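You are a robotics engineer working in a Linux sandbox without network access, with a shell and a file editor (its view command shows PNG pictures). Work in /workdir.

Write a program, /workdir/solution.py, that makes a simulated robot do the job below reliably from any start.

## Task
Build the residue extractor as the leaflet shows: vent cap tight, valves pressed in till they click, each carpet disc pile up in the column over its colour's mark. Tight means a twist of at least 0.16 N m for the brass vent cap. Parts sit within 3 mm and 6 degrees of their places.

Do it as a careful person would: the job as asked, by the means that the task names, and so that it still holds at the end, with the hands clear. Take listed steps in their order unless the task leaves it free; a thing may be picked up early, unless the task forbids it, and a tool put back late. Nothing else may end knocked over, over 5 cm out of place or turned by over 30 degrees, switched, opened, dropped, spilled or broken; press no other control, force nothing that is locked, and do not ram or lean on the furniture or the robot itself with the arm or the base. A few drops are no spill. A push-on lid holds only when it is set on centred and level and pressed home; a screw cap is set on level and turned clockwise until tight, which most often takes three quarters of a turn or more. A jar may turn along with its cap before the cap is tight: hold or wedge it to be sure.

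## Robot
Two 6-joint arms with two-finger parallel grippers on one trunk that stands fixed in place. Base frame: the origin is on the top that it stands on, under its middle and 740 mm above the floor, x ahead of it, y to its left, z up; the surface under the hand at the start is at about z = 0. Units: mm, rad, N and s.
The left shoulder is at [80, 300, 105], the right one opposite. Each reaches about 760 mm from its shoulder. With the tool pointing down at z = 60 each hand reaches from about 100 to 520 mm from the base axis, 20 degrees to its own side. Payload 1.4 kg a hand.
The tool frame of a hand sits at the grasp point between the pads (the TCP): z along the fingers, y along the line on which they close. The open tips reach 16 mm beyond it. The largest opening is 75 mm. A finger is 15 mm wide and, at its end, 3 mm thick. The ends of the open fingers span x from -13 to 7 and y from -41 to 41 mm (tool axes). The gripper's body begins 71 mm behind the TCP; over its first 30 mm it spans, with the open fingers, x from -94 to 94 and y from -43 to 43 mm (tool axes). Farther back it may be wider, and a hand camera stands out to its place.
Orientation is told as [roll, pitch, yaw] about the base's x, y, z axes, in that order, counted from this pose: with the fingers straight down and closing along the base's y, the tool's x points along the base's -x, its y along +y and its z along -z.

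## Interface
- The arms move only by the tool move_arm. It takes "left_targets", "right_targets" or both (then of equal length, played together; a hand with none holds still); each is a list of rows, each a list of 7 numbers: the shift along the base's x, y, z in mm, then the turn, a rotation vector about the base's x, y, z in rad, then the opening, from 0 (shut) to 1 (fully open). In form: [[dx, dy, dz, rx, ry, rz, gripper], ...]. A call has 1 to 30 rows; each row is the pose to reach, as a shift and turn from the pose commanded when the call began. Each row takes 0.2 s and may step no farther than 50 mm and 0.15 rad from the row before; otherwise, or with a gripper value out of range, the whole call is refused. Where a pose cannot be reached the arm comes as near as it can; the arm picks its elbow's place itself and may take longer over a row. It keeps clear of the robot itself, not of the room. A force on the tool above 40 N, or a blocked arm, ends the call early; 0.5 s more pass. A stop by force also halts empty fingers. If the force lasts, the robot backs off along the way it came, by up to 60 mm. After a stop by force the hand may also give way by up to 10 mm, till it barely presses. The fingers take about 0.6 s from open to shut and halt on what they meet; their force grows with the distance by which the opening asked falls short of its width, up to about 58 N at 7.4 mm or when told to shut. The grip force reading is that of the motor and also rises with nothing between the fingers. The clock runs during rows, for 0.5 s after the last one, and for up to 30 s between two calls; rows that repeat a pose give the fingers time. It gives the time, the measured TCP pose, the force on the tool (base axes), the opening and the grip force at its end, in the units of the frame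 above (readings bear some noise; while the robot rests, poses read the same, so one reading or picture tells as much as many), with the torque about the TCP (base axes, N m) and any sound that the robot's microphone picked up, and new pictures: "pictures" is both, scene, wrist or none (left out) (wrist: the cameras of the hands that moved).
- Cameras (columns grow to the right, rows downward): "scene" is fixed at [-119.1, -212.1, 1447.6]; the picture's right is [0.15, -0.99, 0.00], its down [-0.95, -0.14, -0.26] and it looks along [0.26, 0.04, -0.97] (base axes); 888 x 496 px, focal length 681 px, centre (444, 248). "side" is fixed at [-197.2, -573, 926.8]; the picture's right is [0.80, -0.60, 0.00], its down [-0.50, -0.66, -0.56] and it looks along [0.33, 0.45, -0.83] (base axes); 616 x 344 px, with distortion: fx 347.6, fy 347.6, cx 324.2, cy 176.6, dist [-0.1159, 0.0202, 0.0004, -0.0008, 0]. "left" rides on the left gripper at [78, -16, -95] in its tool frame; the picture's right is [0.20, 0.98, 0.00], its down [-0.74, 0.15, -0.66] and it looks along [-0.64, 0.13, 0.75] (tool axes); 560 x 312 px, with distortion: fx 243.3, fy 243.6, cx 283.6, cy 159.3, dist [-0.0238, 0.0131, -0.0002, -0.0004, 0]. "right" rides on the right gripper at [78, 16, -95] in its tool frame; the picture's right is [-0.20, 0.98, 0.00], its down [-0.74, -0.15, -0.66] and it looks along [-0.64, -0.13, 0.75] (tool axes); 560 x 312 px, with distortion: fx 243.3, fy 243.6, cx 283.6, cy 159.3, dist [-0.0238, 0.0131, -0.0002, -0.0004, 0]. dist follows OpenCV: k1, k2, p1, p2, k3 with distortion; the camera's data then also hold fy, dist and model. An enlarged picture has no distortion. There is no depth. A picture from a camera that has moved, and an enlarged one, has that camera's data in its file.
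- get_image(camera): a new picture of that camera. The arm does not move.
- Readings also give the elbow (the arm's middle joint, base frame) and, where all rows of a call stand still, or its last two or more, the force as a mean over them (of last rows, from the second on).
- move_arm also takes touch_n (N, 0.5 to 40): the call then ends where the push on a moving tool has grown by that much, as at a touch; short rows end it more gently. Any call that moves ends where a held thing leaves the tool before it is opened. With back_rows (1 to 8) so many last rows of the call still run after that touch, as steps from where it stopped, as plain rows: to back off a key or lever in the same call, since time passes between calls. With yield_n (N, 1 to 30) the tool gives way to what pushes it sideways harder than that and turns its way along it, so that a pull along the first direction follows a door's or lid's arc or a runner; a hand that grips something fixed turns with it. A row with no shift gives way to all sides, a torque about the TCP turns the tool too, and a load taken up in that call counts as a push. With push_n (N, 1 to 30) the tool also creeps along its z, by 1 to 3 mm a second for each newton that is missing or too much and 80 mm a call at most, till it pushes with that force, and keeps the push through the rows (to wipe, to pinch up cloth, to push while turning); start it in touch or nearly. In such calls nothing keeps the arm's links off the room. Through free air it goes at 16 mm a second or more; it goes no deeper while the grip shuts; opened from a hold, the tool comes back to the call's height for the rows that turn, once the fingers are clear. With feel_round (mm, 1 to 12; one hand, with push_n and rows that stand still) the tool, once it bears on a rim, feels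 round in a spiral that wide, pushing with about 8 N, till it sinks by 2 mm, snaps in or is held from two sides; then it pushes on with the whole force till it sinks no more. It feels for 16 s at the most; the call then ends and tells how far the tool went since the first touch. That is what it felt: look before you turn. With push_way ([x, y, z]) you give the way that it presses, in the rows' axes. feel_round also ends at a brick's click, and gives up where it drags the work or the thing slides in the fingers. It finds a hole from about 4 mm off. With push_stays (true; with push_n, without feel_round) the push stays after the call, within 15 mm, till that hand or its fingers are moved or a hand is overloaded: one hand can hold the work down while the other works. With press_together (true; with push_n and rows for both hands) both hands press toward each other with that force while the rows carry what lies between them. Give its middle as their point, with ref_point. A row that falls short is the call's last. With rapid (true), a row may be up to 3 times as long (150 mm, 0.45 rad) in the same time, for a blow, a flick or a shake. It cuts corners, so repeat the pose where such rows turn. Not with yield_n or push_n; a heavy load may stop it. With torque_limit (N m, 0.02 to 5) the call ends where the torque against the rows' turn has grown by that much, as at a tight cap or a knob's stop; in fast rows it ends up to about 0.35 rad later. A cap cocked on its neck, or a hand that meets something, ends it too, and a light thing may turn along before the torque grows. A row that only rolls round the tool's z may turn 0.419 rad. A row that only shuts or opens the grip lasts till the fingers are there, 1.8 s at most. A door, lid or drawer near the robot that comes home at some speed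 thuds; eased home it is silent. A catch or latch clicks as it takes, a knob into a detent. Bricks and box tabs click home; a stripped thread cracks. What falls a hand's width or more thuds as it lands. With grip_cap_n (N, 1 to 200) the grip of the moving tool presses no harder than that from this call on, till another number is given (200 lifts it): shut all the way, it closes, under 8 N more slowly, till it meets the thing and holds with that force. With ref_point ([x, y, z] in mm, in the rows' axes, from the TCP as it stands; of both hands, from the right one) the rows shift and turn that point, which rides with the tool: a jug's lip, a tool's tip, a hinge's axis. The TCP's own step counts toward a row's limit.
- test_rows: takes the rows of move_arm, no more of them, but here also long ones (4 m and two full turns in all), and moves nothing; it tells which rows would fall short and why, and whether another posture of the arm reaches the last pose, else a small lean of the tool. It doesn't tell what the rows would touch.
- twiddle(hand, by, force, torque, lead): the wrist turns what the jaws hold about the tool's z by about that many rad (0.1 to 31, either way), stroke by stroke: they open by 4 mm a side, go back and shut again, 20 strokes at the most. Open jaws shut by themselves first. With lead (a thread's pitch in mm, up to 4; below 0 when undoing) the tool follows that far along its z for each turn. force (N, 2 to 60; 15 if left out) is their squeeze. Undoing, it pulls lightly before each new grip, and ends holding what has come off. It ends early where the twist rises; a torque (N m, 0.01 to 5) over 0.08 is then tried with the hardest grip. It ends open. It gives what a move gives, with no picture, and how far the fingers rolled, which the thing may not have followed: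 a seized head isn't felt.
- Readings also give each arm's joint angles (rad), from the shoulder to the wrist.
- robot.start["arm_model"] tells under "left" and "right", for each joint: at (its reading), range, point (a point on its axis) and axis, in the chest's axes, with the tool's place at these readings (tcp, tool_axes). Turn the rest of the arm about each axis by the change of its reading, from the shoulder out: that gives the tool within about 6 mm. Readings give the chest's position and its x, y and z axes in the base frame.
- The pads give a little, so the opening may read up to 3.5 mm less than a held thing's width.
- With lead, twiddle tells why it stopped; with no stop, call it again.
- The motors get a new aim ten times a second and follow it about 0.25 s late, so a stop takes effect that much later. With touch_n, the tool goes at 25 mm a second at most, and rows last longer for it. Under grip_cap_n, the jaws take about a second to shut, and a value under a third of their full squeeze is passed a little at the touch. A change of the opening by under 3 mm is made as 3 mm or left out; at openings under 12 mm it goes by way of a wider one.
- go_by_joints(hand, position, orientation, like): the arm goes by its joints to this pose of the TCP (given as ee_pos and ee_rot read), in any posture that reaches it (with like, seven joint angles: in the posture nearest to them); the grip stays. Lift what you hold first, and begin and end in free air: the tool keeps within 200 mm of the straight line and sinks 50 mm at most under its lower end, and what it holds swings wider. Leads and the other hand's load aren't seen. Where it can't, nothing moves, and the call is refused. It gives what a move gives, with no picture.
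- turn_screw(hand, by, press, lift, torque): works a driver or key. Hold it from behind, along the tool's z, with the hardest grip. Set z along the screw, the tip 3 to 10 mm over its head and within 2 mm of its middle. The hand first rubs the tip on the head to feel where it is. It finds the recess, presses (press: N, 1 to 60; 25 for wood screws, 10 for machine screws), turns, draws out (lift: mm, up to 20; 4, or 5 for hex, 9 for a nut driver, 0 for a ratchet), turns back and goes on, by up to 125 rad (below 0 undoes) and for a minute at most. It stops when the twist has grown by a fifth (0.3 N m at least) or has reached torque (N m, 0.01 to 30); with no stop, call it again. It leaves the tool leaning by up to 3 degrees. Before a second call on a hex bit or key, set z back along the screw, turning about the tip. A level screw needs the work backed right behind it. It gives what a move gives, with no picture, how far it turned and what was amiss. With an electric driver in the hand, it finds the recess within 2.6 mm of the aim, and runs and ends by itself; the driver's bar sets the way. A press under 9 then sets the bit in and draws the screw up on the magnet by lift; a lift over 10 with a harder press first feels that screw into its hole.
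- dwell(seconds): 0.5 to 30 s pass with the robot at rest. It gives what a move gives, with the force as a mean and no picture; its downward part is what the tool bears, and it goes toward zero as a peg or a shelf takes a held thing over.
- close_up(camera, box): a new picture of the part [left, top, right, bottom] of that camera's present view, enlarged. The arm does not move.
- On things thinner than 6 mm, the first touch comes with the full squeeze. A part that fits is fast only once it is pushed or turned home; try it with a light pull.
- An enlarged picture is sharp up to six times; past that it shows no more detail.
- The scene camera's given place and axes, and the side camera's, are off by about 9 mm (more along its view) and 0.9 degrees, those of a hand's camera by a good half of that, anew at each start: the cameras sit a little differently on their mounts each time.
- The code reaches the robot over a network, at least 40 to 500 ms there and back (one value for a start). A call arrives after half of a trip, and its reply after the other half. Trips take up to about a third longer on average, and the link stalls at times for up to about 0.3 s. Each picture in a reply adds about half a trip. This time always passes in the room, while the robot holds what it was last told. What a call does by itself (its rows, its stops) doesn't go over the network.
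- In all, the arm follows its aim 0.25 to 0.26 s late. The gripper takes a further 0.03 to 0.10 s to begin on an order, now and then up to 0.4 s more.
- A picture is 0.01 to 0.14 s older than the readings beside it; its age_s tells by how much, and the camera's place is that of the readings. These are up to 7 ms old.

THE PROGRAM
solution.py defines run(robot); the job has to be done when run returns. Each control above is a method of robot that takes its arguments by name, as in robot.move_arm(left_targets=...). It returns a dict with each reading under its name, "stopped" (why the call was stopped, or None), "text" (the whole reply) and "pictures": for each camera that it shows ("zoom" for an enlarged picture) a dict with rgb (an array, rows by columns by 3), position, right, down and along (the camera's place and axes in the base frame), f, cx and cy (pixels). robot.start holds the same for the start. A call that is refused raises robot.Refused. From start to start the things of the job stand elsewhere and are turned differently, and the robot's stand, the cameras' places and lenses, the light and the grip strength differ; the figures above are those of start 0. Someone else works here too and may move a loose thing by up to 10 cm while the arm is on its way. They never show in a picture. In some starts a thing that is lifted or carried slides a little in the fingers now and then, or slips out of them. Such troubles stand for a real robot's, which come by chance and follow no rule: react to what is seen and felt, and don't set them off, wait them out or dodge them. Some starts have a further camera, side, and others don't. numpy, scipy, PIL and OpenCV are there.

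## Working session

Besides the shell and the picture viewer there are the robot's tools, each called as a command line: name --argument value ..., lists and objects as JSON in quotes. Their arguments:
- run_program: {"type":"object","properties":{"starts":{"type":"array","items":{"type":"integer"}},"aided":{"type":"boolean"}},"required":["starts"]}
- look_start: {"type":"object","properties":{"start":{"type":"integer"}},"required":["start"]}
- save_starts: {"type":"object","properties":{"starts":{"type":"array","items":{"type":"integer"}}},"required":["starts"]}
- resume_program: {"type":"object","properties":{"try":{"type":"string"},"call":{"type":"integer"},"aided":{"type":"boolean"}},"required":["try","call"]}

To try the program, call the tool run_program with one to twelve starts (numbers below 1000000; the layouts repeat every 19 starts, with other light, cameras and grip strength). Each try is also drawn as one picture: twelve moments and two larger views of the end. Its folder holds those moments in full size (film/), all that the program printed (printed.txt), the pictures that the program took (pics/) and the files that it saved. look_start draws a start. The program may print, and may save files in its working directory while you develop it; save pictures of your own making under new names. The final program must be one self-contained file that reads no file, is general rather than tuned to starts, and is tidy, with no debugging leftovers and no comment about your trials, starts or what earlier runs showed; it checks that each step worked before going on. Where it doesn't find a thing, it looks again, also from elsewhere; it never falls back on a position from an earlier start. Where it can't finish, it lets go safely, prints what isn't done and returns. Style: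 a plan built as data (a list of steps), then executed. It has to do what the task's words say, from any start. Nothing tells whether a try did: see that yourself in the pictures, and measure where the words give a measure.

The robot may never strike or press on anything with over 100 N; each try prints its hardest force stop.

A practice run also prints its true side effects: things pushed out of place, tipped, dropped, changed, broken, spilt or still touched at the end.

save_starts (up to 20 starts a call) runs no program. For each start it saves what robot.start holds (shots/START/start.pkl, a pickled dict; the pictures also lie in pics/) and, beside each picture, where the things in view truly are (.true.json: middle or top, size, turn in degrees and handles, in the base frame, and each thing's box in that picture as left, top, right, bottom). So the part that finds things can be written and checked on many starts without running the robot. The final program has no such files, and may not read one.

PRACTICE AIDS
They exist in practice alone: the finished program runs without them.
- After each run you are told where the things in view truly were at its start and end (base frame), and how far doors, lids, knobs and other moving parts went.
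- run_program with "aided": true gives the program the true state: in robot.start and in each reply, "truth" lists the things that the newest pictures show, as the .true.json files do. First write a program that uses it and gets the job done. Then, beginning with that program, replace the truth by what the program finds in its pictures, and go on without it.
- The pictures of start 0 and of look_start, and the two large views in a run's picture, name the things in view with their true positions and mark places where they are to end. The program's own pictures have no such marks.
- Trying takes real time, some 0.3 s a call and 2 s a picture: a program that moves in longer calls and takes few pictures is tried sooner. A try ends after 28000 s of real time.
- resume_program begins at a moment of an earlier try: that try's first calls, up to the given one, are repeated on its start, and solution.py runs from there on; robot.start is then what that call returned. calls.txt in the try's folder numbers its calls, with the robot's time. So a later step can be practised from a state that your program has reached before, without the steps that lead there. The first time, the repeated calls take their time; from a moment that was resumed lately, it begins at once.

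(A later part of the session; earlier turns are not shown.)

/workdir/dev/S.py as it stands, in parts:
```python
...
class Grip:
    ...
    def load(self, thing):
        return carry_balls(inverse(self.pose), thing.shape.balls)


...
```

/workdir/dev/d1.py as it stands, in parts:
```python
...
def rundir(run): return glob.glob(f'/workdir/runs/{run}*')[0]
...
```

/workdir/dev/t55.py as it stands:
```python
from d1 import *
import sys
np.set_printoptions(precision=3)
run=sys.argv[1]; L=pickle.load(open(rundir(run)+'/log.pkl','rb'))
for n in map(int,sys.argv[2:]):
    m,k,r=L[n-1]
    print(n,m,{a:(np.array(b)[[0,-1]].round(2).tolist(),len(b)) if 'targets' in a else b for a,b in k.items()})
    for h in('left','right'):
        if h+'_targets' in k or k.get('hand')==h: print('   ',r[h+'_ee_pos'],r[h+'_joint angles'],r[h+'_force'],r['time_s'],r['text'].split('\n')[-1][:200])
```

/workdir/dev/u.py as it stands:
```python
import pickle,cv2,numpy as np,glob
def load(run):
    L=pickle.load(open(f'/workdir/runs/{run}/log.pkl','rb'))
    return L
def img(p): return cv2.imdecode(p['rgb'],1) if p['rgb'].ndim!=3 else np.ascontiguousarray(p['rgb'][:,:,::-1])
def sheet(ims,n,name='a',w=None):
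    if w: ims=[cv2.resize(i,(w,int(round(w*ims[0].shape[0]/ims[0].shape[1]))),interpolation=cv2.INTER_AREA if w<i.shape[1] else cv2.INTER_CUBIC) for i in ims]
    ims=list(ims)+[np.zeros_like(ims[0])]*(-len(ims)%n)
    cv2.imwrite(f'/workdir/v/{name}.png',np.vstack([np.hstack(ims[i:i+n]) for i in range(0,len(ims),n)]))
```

```bash
cd /workdir/dev; python t55.py 023_start214 $(seq 674 682) $(seq 904 910) $(seq 924 932) | cut -c1-250; ls /workdir/runs; ls
```

```text
674 move_arm {'left_targets': ([[1.24, -1.34, -13.33, 0.03, 0.02, 0.0, 0.0], [0.79, -0.64, -6.94, 0.01, 0.01, 0.0, 0.0]], 6), 'grip_cap_n': 20}
    [281.7, -62.7, 158.1] [1.005, -0.162, 0.0, 2.515, -0.639, 1.531, 0.014] [0.3, 0.3, 0.3] 813.2 chest axes: [[1.0, 0.0, 0.0], [0.0, 1.0, 0.0], [0.0, 0.0, 1.0]]
675 close_up {'camera': 'left', 'box': [161.547659846027, 34.18833437477289, 415.49934884174723, 175.67570395810273]}
676 close_up {'camera': 'right', 'box': [221.3193970872631, 71.22028901374476, 345.5803101507542, 140.45136914911836]}
677 move_arm {'left_targets': ([[-1.95, 3.5, -12.98, 0.04, 0.02, 0.0, 0.0], [-4.61, 7.7, -28.06, 0.08, 0.05, 0.0, 0.0]], 3), 'grip_cap_n': 20}
    [280.7, -62.8, 157.1] [1.007, -0.162, 0.0, 2.515, -0.635, 1.529, 0.016] [2.0, -2.3, 1.3] 815.2 chest axes: [[1.0, 0.0, 0.0], [0.0, 1.0, 0.0], [0.0, 0.0, 1.0]]
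678 move_arm {'left_targets': ([[-3.02, 4.77, -14.79, 0.04, 0.03, 0.0, 0.0], [-6.39, 10.09, -29.25, 0.09, 0.06, 0.0, 0.0]], 3), 'grip_cap_n': 20}
    [280.4, -62.4, 154.7] [1.005, -0.161, 0.0, 2.515, -0.63, 1.529, 0.016] [1.1, -2.1, 4.1] 816.4 chest axes: [[1.0, 0.0, 0.0], [0.0, 1.0, 0.0], [0.0, 0.0, 1.0]]
679 move_arm {'left_targets': ([[-1.45, 2.28, -5.69, 0.02, 0.01, 0.0, 0.0], [8.54, -13.5, 41.29, -0.12, -0.08, -0.0, 0.0]], 4), 'grip_cap_n': 20}
    [280.7, -62.3, 155.9] [1.005, -0.162, 0.0, 2.515, -0.632, 1.529, 0.016] [-0.1, -1.3, 1.5] 817.9 chest axes: [[1.0, 0.0, 0.0], [0.0, 1.0, 0.0], [0.0, 0.0, 1.0]]
680 move_arm {'left_targets': ([[1.92, -4.07, 16.2, -0.05, -0.03, -0.0, 0.0], [1.92, -4.07, 16.2, -0.05, -0.03, -0.0, 0.0]], 1), 'grip_cap_n': 20}
    [280.2, -63.0, 156.9] [1.009, -0.162, 0.0, 2.515, -0.634, 1.531, 0.014] [0.7, 1.5, 0.0] 818.7 chest axes: [[1.0, 0.0, 0.0], [0.0, 1.0, 0.0], [0.0, 0.0, 1.0]]
681 move_arm {'left_targets': ([[-0.0, 0.0, 0.0, 0.0, 0.0, 0.0, 0.39], [-0.0, 0.0, 0.0, 0.0, 0.0, 0.0, 0.39]], 2), 'grip_cap_n': 20}
    [280.5, -63.0, 157.2] [1.007, -0.162, 0.0, 2.515, -0.634, 1.531, 0.014] [0.1, -0.3, -1.3] 819.9 heard: thud
682 move_arm {'left_targets': ([[-0.34, -0.51, 21.64, -0.02, -0.02, -0.0, 0.39], [-0.8, 0.23, 24.78, 0.0, -0.0, -0.0, 0.39]], 6), 'grip_cap_n': 20}
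    [280.4, -62.1, 188.0] [1.005, -0.23, 0.0, 2.449, -0.522, 1.529, 0.014] [-1.5, 0.1, -0.8] 821.8 chest axes: [[1.0, 0.0, 0.0], [0.0, 1.0, 0.0], [0.0, 0.0, 1.0]]
904 close_up {'camera': 'left', 'box': [218.14430034360643, 75.35156184119442, 344.9746012223476, 146.0141580450645]}
905 move_arm {'right_targets': ([[-1.18, -2.13, -5.63, -0.02, 0.01, -0.0, 0.0], [-2.27, -4.61, -13.64, -0.06, 0.02, 0.0, 0.0]], 3), 'grip_cap_n': 20}
    [273.7, -70.2, 142.7] [1.265, -0.447, 0.0, 2.827, -0.686, 2.564, 0.188] [1.3, 0.6, -0.7] 1104.6 chest axes: [[1.0, 0.0, 0.0], [0.0, 1.0, 0.0], [0.0, 0.0, 1.0]]
906 move_arm {'right_targets': ([[-1.17, -2.72, -7.93, -0.03, 0.01, 0.0, 0.0], [-2.41, -5.68, -15.76, -0.07, 0.02, 0.01, 0.0]], 3), 'grip_cap_n': 20}
    [274.1, -70.5, 141.5] [1.264, -0.443, 0.0, 2.827, -0.684, 2.562, 0.188] [0.6, 0.4, 3.8] 1105.8 chest axes: [[1.0, 0.0, 0.0], [0.0, 1.0, 0.0], [0.0, 0.0, 1.0]]
907 move_arm {'right_targets': ([[-0.52, -1.25, -3.1, -0.01, 0.0, 0.0, 0.0], [3.29, 7.69, 22.16, 0.1, -0.03, -0.01, 0.0]], 4), 'grip_cap_n': 20}
    [273.7, -70.1, 142.0] [1.265, -0.443, 0.0, 2.827, -0.686, 2.566, 0.188] [-0.1, -0.7, 1.0] 1107.3 chest axes: [[1.0, 0.0, 0.0], [0.0, 1.0, 0.0], [0.0, 0.0, 1.0]]
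908 move_arm {'right_targets': ([[0.84, 3.13, 8.09, 0.04, -0.01, -0.0, 0.0], [0.84, 3.13, 8.09, 0.04, -0.01, -0.0, 0.0]], 1), 'grip_cap_n': 20}
    [274.0, -70.7, 142.4] [1.264, -0.443, 0.0, 2.827, -0.688, 2.564, 0.188] [-0.1, -0.7, 0.0] 1108.2 chest axes: [[1.0, 0.0, 0.0], [0.0, 1.0, 0.0], [0.0, 0.0, 1.0]]
909 move_arm {'right_targets': ([[0.0, 0.0, 0.0, 0.0, 0.0, 0.0, 0.39], [0.0, 0.0, 0.0, 0.0, 0.0, 0.0, 0.39]], 2), 'grip_cap_n': 20}
    [273.8, -70.5, 142.5] [1.264, -0.443, 0.0, 2.827, -0.686, 2.566, 0.188] [-0.8, 0.5, -1.2] 1109.6 chest axes: [[1.0, 0.0, 0.0], [0.0, 1.0, 0.0], [0.0, 0.0, 1.0]]
910 move_arm {'right_targets': ([[0.55, 0.84, 13.51, 0.01, -0.0, -0.0, 0.39], [-0.09, -1.18, 24.98, -0.0, 0.0, -0.0, 0.39]], 6), 'grip_cap_n': 20}
    [273.9, -70.4, 169.2] [1.265, -0.531, 0.0, 2.751, -0.534, 2.564, 0.188] [0.2, -0.5, -0.8] 1111.4 chest axes: [[1.0, 0.0, 0.0], [0.0, 1.0, 0.0], [0.0, 0.0, 1.0]]
924 move_arm {'right_targets': ([[0.0, 0.0, 0.0, 0.0, 0.0, 0.0, 0.0], [0.0, 0.0, 0.0, 0.0, 0.0, 0.0, 0.0]], 2), 'grip_cap_n': 60}
    [283.8, -70.0, 153.9] [0.792, 0.136, 0.0, 1.55, 1.216, 1.585, 0.098] [1.4, -1.1, 0.4] 1137.6 chest axes: [[1.0, 0.0, 0.0], [0.0, 1.0, 0.0], [0.0, 0.0, 1.0]]
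925 move_arm {'right_targets': ([[-2.22, -1.24, -5.47, -0.01, 0.02, 0.0, 0.0], [-4.33, -2.95, -11.45, -0.03, 0.04, 0.0, 0.0]], 3), 'grip_cap_n': 60}
    [283.1, -70.0, 153.5] [0.794, 0.138, 0.0, 1.552, 1.216, 1.583, 0.098] [1.4, 1.9, 3.4] 1138.8 chest axes: [[1.0, 0.0, 0.0], [0.0, 1.0, 0.0], [0.0, 0.0, 1.0]]
926 move_arm {'right_targets': ([[-2.2, -1.8, -5.86, -0.02, 0.02, -0.0, 0.0], [-4.47, -3.69, -11.61, -0.03, 0.04, -0.0, 0.0]], 3), 'grip_cap_n': 60}
    [283.3, -70.1, 151.1] [0.794, 0.143, 0.0, 1.555, 1.213, 1.583, 0.098] [1.2, 0.2, 5.6] 1140.1 chest axes: [[1.0, 0.0, 0.0], [0.0, 1.0, 0.0], [0.0, 0.0, 1.0]]
927 move_arm {'right_targets': ([[-2.36, -1.97, -5.62, -0.02, 0.02, -0.0, 0.0], [-4.8, -4.02, -11.13, -0.03, 0.04, -0.0, 0.0]], 3), 'grip_cap_n': 60}
    [283.0, -70.1, 147.4] [0.792, 0.152, 0.0, 1.557, 1.213, 1.583, 0.098] [0.2, 0.9, 10.7] 1141.3 chest axes: [[1.0, 0.0, 0.0001], [0.0, 1.0, 0.0], [-0.0001, 0.0, 1.0]]
928 move_arm {'right_targets': ([[-1.67, -1.41, -3.6, -0.01, 0.01, -0.0, 0.0], [-3.37, -2.85, -7.14, -0.02, 0.03, -0.0, 0.0]], 3), 'grip_cap_n': 60}
    [283.2, -70.2, 145.9] [0.792, 0.154, 0.0, 1.562, 1.21, 1.583, 0.098] [1.5, 1.9, 15.6] 1142.5 chest axes: [[1.0, 0.0, 0.0001], [0.0, 1.0, 0.0], [-0.0001, 0.0, 1.0]]
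929 move_arm {'right_targets': ([[-1.3, -1.1, -2.62, -0.01, 0.01, -0.0, 0.0], [-2.61, -2.22, -5.21, -0.02, 0.02, -0.0, 0.0]], 3), 'grip_cap_n': 60}
    [282.9, -70.9, 142.1] [0.792, 0.161, 0.0, 1.567, 1.208, 1.583, 0.098] [1.6, 1.6, 16.7] 1143.8 heard: snap
930 move_arm {'right_targets': ([[-2.23, -1.91, -4.24, -0.01, 0.02, -0.0, 0.0], [14.16, 11.89, 32.14, 0.1, -0.11, 0.0, 0.0]], 4), 'grip_cap_n': 60}
    [283.9, -70.6, 143.9] [0.792, 0.157, 0.0, 1.566, 1.206, 1.585, 0.098] [2.8, 3.0, 4.2] 1145.2 chest axes: [[1.0, 0.0, 0.0], [0.0, 1.0, 0.0], [0.0, 0.0, 1.0]]
931 move_arm {'right_targets': ([[5.36, 3.78, 4.86, 0.02, -0.03, -0.0, 0.0], [5.36, 3.78, 4.86, 0.02, -0.03, -0.0, 0.0]], 1), 'grip_cap_n': 60}
    [284.4, -71.0, 144.2] [0.789, 0.157, 0.0, 1.566, 1.206, 1.585, 0.098] [-0.2, 0.1, 0.9] 1146.0 chest axes: [[1.0, 0.0, 0.0], [0.0, 1.0, 0.0], [0.0, 0.0, 1.0]]
932 move_arm {'right_targets': ([[0.0, 0.0, 0.0, 0.0, 0.0, 0.0, 0.44], [0.0, 0.0, 0.0, 0.0, 0.0, 0.0, 0.44]], 2), 'grip_cap_n': 60}
    [284.3, -71.0, 144.3] [0.791, 0.157, 0.0, 1.566, 1.206, 1.587, 0.098] [0.2, -0.2, -0.2] 1147.3 chest axes: [[1.0, 0.0, 0.0], [0.0, 1.0, 0.0], [0.0, 0.0, 1.0]]
002_start0
003_start0
003_start19
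003_start38
004_start0
005_start0
006_start0
007_start0
007_start19
008_start0
008_start19
009_start0
010_start0
011_start0
011_start19
011_start38
011_start57
012_start0
012_start19
012_start38
012_start57
013_start0
013_start19
013_start38
013_start57
013_start76
013_start95
014_start76
015_start1
015_start10
015_start2
015_start3
015_start4
015_start5
015_start6
015_start7
015_start8
015_start9
016_start114
016_start116
016_start118
016_start121
016_start124
016_start131
017_start190
017_start191
017_start192
017_start193
017_start194
017_start197
017_start199
017_start200
017_start201
017_start204
017_start207
017_start208
018_start211
018_start213
018_start214
018_start216
018_start219
018_start220
018_start221
018_start222
018_start224
018_start225
018_start226
018_start227
019_start214
019_start221
019_start222
020_start0
021_start0
021_start1
021_start2
021_start3
021_start4
021_start5
022_start0
022_start1
022_start10
022_start2
022_start3
022_start4
022_start8
022_start9
023_start214
023_start222
023_start224
023_start225
S.py
Tc.pkl
__pycache__
ba.py
boxfit.py
build.py
cp.pkl
d0.py
d1.py
d2.py
e0.py
e1.py
e2.py
ed.py
gb.pkl
gb2.pkl
gb3.pkl
gb3p.pkl
h0.py
k0.py
m0.py
o1.txt
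o2.txt
sh.py
st0.pkl
st1.pkl
sv.py
t1.py
t10.py
t11.py
t12.py
t13.py
t14.py
t15.py
t2.py
t20.py
t21.py
t22.py
t3.py
t30.py
t31.py
t32.py
t33.py
t34.py
t4.py
t40.py
t41.py
t42.py
t43.py
t44.py
t45.py
t46.py
t47.py
t48.py
t49.py
t5.py
t50.py
t51.py
t52.py
t53.py
t54.py
t55.py
t56.py
t57.py
t58.py
t59.py
t6.py
t60.py
t61.py
t62.py
t63.py
t64.py
t65.py
t66.py
t67.py
t68.py
t69.py
t7.py
t70.py
t71.py
t72.py
t73.py
t8.py
u.py
v0.py
x11.py
```

```bash
cd /workdir/dev; cat > t74.py <<'E'
from d1 import *
import sys
np.set_printoptions(precision=1,suppress=True)
run=sys.argv[1]; L=pickle.load(open(rundir(run)+'/log.pkl','rb'))
a,b=map(int,sys.argv[2:4]); last={}
for n in range(1,b+1):
    m,k,r=L[n-1]
    for h in('left','right'):
        if h+'_joint angles' in r:
            q=np.array(r[h+'_joint angles'])[[0,1,3,4,5,6]]; p=np.array(r[h+'_ee_pos'])
            if n>=a and (h+'_targets' in k or k.get('hand')==h):
                print(n,m[:4],h[0],len(k.get(h+'_targets',[])),'q',[round(x,2) for x in q.tolist()],'dq',((q-last[h][0])*1000).round().astype(int),'dp',p-last[h][1],'F',np.array(r[h+'_force']),[l[:150] for l in r['text'].split('\n') if not l.startswith(('left','right','time_s','chest'))])
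            last[h]=q,p
E
python t74.py 023_start224 882 933; python t74.py 023_start224 717 730;  python t74.py 023_start222 1175 1216; cat ../src/p1_geometry.py | sed -n 95,165p
```

```text
882 move l 4 q [1.14, 0.25, 2.27, -0.9, 1.67, -0.07] dq [  7  28  24 -62   7 -12] dp [ -2.6  -0.6 -10.3] F [ 1.4 -0.3  0. ] []
883 move l 2 q [1.13, 0.25, 2.27, -0.91, 1.66, -0.07] dq [-2  1  0 -7 -6  0] dp [ 0.1 -0.6  2. ] F [-0.1  0.7 -0.2] []
884 move l 2 q [1.14, 0.25, 2.27, -0.92, 1.66, -0.07] dq [ 2 -1  0 -7 -3  0] dp [-0.6 -0.9  2. ] F [-0.5  0.8 -0.2] []
885 move l 2 q [1.14, 0.25, 2.27, -0.91, 1.66, -0.07] dq [0 0 0 5 0 2] dp [-0.1  0.3 -1.5] F [ 0.1  1.1 -1.6] []
888 move l 4 q [1.14, 0.26, 2.27, -0.92, 1.67, -0.07] dq [  0   7  -2 -11  10   0] dp [ 2.   0.4 -0.9] F [ 0.1 -0.2  0.1] []
889 move l 2 q [1.14, 0.26, 2.27, -0.93, 1.67, -0.07] dq [ 0  0  0 -3  2  0] dp [ 0.2 -0.2  1.1] F [ 0.5 -0.6 -0.5] []
890 move l 2 q [1.14, 0.26, 2.27, -0.93, 1.68, -0.07] dq [0 0 0 0 4 0] dp [0.6 0.3 0.1] F [ 0.5 -0.2 -0.8] []
893 move l 4 q [1.15, 0.25, 2.31, -0.99, 1.68, -0.08] dq [  9  -4  46 -68   3  -6] dp [-6.9  4.1 -1.1] F [ 0.4 -0.5  0.1] []
894 move l 2 q [1.15, 0.25, 2.31, -0.98, 1.68, -0.07] dq [ 0  0  0 12  0 11] dp [ 0.   0.8 -2.6] F [0.5 0.2 0.2] []
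895 move l 2 q [1.14, 0.25, 2.31, -0.98, 1.68, -0.07] dq [-2 -2  0  0  0  3] dp [0.3 0.1 0.1] F [-0.7 -0.9 -0.4] []
896 move l 2 q [1.14, 0.25, 2.31, -0.98, 1.67, -0.07] dq [ 0  0  0  0 -5 -1] dp [-0.3 -0.2  0.4] F [ 1.5 -2.4 -1.8] []
899 move l 2 q [1.15, 0.25, 2.31, -0.98, 1.66, -0.07] dq [  2   0   0   2 -18   0] dp [-3.3 -1.7 -0.7] F [ 0.8 -2.1 -1.1] []
900 move l 2 q [1.15, 0.25, 2.31, -0.98, 1.66, -0.08] dq [  0   0   0   0   2 -14] dp [ 0.5  0.3 -0.1] F [-0.2 -0.8 -0.6] []
903 move l 5 q [1.15, 0.26, 2.31, -0.99, 1.66, -0.08] dq [ 0  6  0 -7  0  0] dp [ 0.1 -0.6 -0.3] F [-0.6  1.4 -0.1] []
906 move l 4 q [1.15, 0.23, 2.3, -0.95, 1.66, -0.08] dq [  0 -28  -9  31   0   0] dp [-0.3  0.4  9.3] F [ 0.2 -0.3  0.3] []
907 move l 4 q [1.13, 0.25, 2.33, -1.0, 1.66, -0.04] dq [-14  19  26 -50  -2  36] dp [ 4.2  4.6 -8.1] F [-0.2 -0.7 -0.9] []
908 move l 2 q [1.13, 0.25, 2.33, -1.02, 1.66, -0.04] dq [  2   3   0 -11   2   0] dp [-0.5 -0.6  1.2] F [ 0.5 -0.9 -0.4] []
909 move l 2 q [1.13, 0.25, 2.33, -1.01, 1.66, -0.04] dq [ 0  2  0  4  0 -1] dp [ 0.  -0.1 -1.7] F [-0.8  0.6 -0.1] []
910 move l 2 q [1.13, 0.26, 2.33, -1.01, 1.66, -0.05] dq [ 0  2  0  0  0 -9] dp [ 0.   0.  -0.3] F [ 1.4 -0.1  0.5] []
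913 move l 2 q [1.13, 0.26, 2.33, -1.01, 1.66, -0.04] dq [ 0  0  0 -2  0 14] dp [-0.5 -0.4 -0.6] F [0.1 0.5 0.2] []
916 move l 5 q [1.13, 0.27, 2.33, -1.04, 1.66, -0.04] dq [  1  14   0 -24   2  -2] dp [ 0.7 -1.5 -0.6] F [0.  0.8 0.3] []
919 move l 4 q [1.13, 0.25, 2.32, -1.01, 1.66, -0.04] dq [  0 -23  -5  27   0   2] dp [-0.4  0.9  5.8] F [-0.4  1.7  0.9] []
920 move l 2 q [1.13, 0.25, 2.32, -1.0, 1.66, -0.04] dq [-1  7  0  9 -2  0] dp [ 0.3  0.5 -5.3] F [-0.2  0.1  0.5] []
923 move l 5 q [1.13, 0.27, 2.32, -1.03, 1.66, -0.04] dq [  1  18   0 -31   2   0] dp [ 0.5 -2.2 -0.3] F [ 0.7  0.5 -0.4] []
926 move l 4 q [1.13, 0.25, 2.32, -1.01, 1.66, -0.04] dq [ -1 -20  -3  26   0   0] dp [-0.2  1.2  3.9] F [-0.8  1.9 -1.3] []
927 move l 2 q [1.13, 0.25, 2.32, -0.99, 1.66, -0.04] dq [ 1  2  0 14  0  5] dp [-0.7  0.2 -3.4] F [0.5 1.4 1.2] []
930 move l 5 q [1.13, 0.27, 2.32, -1.03, 1.66, -0.04] dq [  0  16   0 -33   2  -2] dp [ 0.8 -1.7 -0.5] F [-0.2 -1.4  0.6] []
933 move l 4 q [1.13, 0.25, 2.32, -1.0, 1.66, -0.04] dq [ -3 -18   0  21  -2   0] dp [0.5 1.8 3.6] F [ 0.3 -0.4  0.4] []
718 move l 4 q [1.13, 0.19, 2.17, -0.61, 1.63, -0.07] dq [ -3  27  33 -58  -3 -12] dp [  1.4   1.5 -16. ] F [0.1 0.  1.1] []
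719 move l 2 q [1.13, 0.19, 2.17, -0.62, 1.66, -0.08] dq [ 0  0  0 -3 24 -4] dp [3.2 1.7 0.9] F [-0.5 -0.3 -0.3] []
720 move l 4 q [1.13, 0.19, 2.17, -0.62, 1.66, -0.06] dq [ 0  0  0  0  0 16] dp [-0.5 -0.2 -0.1] F [-0.4 -0.8  0.9] []
723 move l 2 q [1.13, 0.19, 2.17, -0.62, 1.66, -0.06] dq [ 0  0  0 -9 -1  2] dp [ 0.3 -0.7  2.1] F [-0.1 -0.9  0.9] []
726 move l 5 q [1.13, 0.2, 2.17, -0.62, 1.66, -0.06] dq [ 2 13  0  0  1  0] dp [-0.4 -0.9 -5.8] F [-0.2  0.8  1.3] []
729 move l 4 q [1.13, 0.2, 2.15, -0.6, 1.66, -0.06] dq [ -2  -2 -11  23  -1   0] dp [0.6 0.  0.6] F [ 0.8 -0.7 -0.6] []
730 move l 4 q [1.13, 0.2, 2.15, -0.64, 1.68, -0.06] dq [  2   5   0 -40  26   2] dp [ 4.5 -1.2  6. ] F [-1.   1.4  0.7] []
1175 move l 4 q [1.09, 0.07, 2.43, -0.89, 1.65, -0.0] dq [ 0  0  0 14 24  0] dp [ 3.2  2.8 -3.2] F [-0.7  0.5  0.6] []
1176 move l 4 q [1.09, 0.1, 2.45, -0.96, 1.64, 0.0] dq [  0  33  21 -70  -7   4] dp [-0.7 -1.3 -6.8] F [ 1.   1.5 -1.1] []
1177 move l 2 q [1.09, 0.1, 2.45, -0.96, 1.66, 0.0] dq [-4  0  0  2 11  0] dp [ 2.2  1.7 -0.7] F [-1.3 -0.7 -0.2] []
1178 move l 2 q [1.09, 0.1, 2.45, -0.95, 1.66, 0.01] dq [ 2 -9  1  9  0  8] dp [-0.6  0.7  1.5] F [-1.2  0.6  0.4] []
1179 move l 2 q [1.09, 0.08, 2.45, -0.94, 1.66, 0.0] dq [ -2 -12   0   9   0  -7] dp [-0.3  1.1  2.7] F [ 0.3 -1.5 -0.7] []
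1182 move l 2 q [1.09, 0.09, 2.45, -0.95, 1.66, 0.02] dq [ 0  2  0 -6  0 13] dp [ 0.  -0.5  1.2] F [ 0.4 -1.1 -0.8] []
1185 move l 6 q [1.09, 0.1, 2.45, -0.95, 1.66, 0.01] dq [ 0 12  0 -1  0 -2] dp [ 0.3 -0.4 -5.6] F [-1.   0.3  1.1] []
1188 move l 4 q [1.09, 0.07, 2.44, -0.91, 1.66, 0.01] dq [ -2 -30 -15  40   0   0] dp [ 0.4  0.1 10.9] F [ 0.3 -2.4  1.5] []
1189 move l 2 q [1.09, 0.07, 2.45, -0.9, 1.65, 0.03] dq [ 0 -2 17  8 -2 17] dp [-2.7  3.7 -9.7] F [ 0.2 -2.5 -0.7] []
1190 move l 2 q [1.09, 0.07, 2.45, -0.91, 1.66, 0.03] dq [ 0  2  0 -5  2  0] dp [ 0.2 -0.3  1.1] F [-1.5  0.1 -0.7] []
1193 move l 2 q [1.09, 0.07, 2.45, -0.92, 1.66, 0.03] dq [  0   4   0 -10   0  -3] dp [ 0.8 -0.6  1.1] F [ 0.1 -0.9  0.3] []
1194 move l 2 q [1.09, 0.07, 2.45, -0.91, 1.66, 0.03] dq [2 0 0 3 0 0] dp [-0.5  0.2 -1.2] F [ 0.8 -2.1 -0.6] []
1197 move l 5 q [1.09, 0.08, 2.45, -0.93, 1.66, 0.03] dq [  0  10   0 -14   0   0] dp [ 0.6 -1.2 -1.9] F [ 0.  -2.1  0.4] []
1200 move l 4 q [1.09, 0.04, 2.45, -0.89, 1.66, 0.03] dq [ -2 -38  -5  37   0   0] dp [-0.6  2.7 11.3] F [-1.   0.8  1.7] []
1201 move l 4 q [1.09, 0.07, 2.47, -0.95, 1.66, 0.02] dq [  0  31  26 -61   0  -4] dp [ -0.6   0.8 -10.7] F [-0.5 -0.7 -1.3] []
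1202 move l 2 q [1.09, 0.08, 2.47, -0.96, 1.66, 0.04] dq [ 0  7 -3 -7  0 14] dp [ 0.1 -1.6 -0.1] F [-0.6 -0.3 -1.5] []
1205 move l 5 q [1.09, 0.1, 2.47, -0.98, 1.66, 0.04] dq [  2  16   0 -23   1   0] dp [ 0.4 -2.1 -1.2] F [ 0.2 -0.6 -1.4] []
1208 move l 4 q [1.09, 0.07, 2.46, -0.95, 1.66, 0.04] dq [  0 -28  -9  33   0   0] dp [-0.6  1.   8.2] F [ 0.6 -0.3  0.4] []
1209 move l 4 q [1.09, 0.08, 2.46, -0.93, 1.66, 0.03] dq [ 2  7  0 14 -1 -5] dp [-0.5  0.4 -7. ] F [ 0.5 -0.3 -0.3] []
1210 move l 2 q [1.09, 0.08, 2.46, -0.93, 1.66, 0.03] dq [ 0  0  0  0  0 -5] dp [0.2 0.1 0.1] F [ 0.4  0.1 -0.8] []
1213 move l 5 q [1.09, 0.09, 2.46, -0.95, 1.66, 0.03] dq [ -2  14   0 -19   0   0] dp [ 1.4 -1.4 -1. ] F [ 0.6 -2.3 -1.7] []
1216 move l 4 q [1.09, 0.07, 2.45, -0.92, 1.66, 0.03] dq [ -2 -23 -11  30   0   0] dp [0.1 0.8 7.3] F [ 0.  -0.6  0.5] []
def cross_matrix(v):
    return np.array([[0, -v[2], v[1]], [v[2], 0, -v[0]], [-v[1], v[0], 0]])


def spaced(start, end, step):
    """Evenly spaced points after start, up to and including end."""
    start, end = np.asarray(start, float), np.asarray(end, float)
    count = max(1, math.ceil(np.max(np.abs(end - start) / step)))
    return start + (end - start) * np.arange(1, count + 1)[:, None] / count


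# -------------------------------------------------------------- kinematics

SIDES = {"left": 1, "right": -1}
FINGERS_DOWN = np.diag([-1.0, 1.0, -1.0])
JOINT_AXES = (2, 1, 1, 1, 0, 2)
LINKS = ((20, 0, 0), (0, 0, 264), (-60, 0, 245), (0, 0, 74), (0, 0, 0), (44, 0, 166.3))
JOINT_LOW = np.array([-2.583, -1.535, 0.035, -1.535, -1.535, -2.059])
JOINT_HIGH = np.array([2.583, 2.059, 3.054, 1.535, 1.535, 2.059])


def arm_root(side):
    return np.array([60.0, 300.0 * side, 105.0])


def joint_frames(side, joints):
    """The frame after each of the six joints, then that of the tool."""
    pose, frames = frame(arm_root(side)), []
    for axis, angle, link in zip(JOINT_AXES, joints, LINKS):
        pose = pose @ turn(axis, angle)
        frames.append(pose)
        pose = pose @ frame(link)
    return frames + [pose]


def tool_pose(side, joints):
    return joint_frames(side, joints)[-1]


def joint_twists(side, joints, point):
    """How a point on the tool shifts and turns with each joint (6 x 6)."""
    frames = np.array(joint_frames(side, joints)[:6])
    axes = frames[range(6), :3, JOINT_AXES]
    return np.c_[np.cross(axes, point - frames[:, :3, 3]), axes].T


def solve_joints(side, poses):
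    """Joint angles for one tool pose or an array of them; NaN out of reach."""
    axes = poses[..., :3, :3]
    wrist = poses[..., :3, 3] - axes @ LINKS[5] - arm_root(side)
    swivel = np.arctan2(wrist[..., 1], wrist[..., 0])
    cos, sin = np.cos(swivel)[..., None], np.sin(swivel)[..., None]
    ahead = cos * axes[..., 0, :] + sin * axes[..., 1, :]
    across = cos * axes[..., 1, :] - sin * axes[..., 0, :]
    pitch = (np.arctan2(ahead[..., 2], axes[..., 2, 2]) + 0.5) % (2 * np.pi) - 0.5
    out = np.hypot(wrist[..., 0], wrist[..., 1]) - LINKS[0][0] - LINKS[3][2] * np.sin(pitch)
    high = wrist[..., 2] - LINKS[3][2] * np.cos(pitch)
    upper, fore = LINKS[1][2], norm(LINKS[2])
    with np.errstate(invalid="ignore"):
        bend = np.arccos((out ** 2 + high ** 2 - upper ** 2 - fore ** 2) / (2 * upper * fore))
    shoulder = np.arctan2(out, high) - np.arctan2(fore * np.sin(bend), upper + fore * np.cos(bend))
    elbow = bend - math.atan2(LINKS[2][0], LINKS[2][2])
    return np.stack([swivel, shoulder, elbow, pitch - shoulder - elbow,
                     -np.arcsin(np.clip(across[..., 2], -1, 1)),
                     np.arctan2(across[..., 0], across[..., 1])], axis=-1)


def joint_room(joints):
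    """How far the joints are from their nearest stop; negative beyond it."""
    room = np.minimum(joints - JOINT_LOW, JOINT_HIGH - joints).min(axis=-1)
    return np.nan_to_num(room, nan=-1.0)
```

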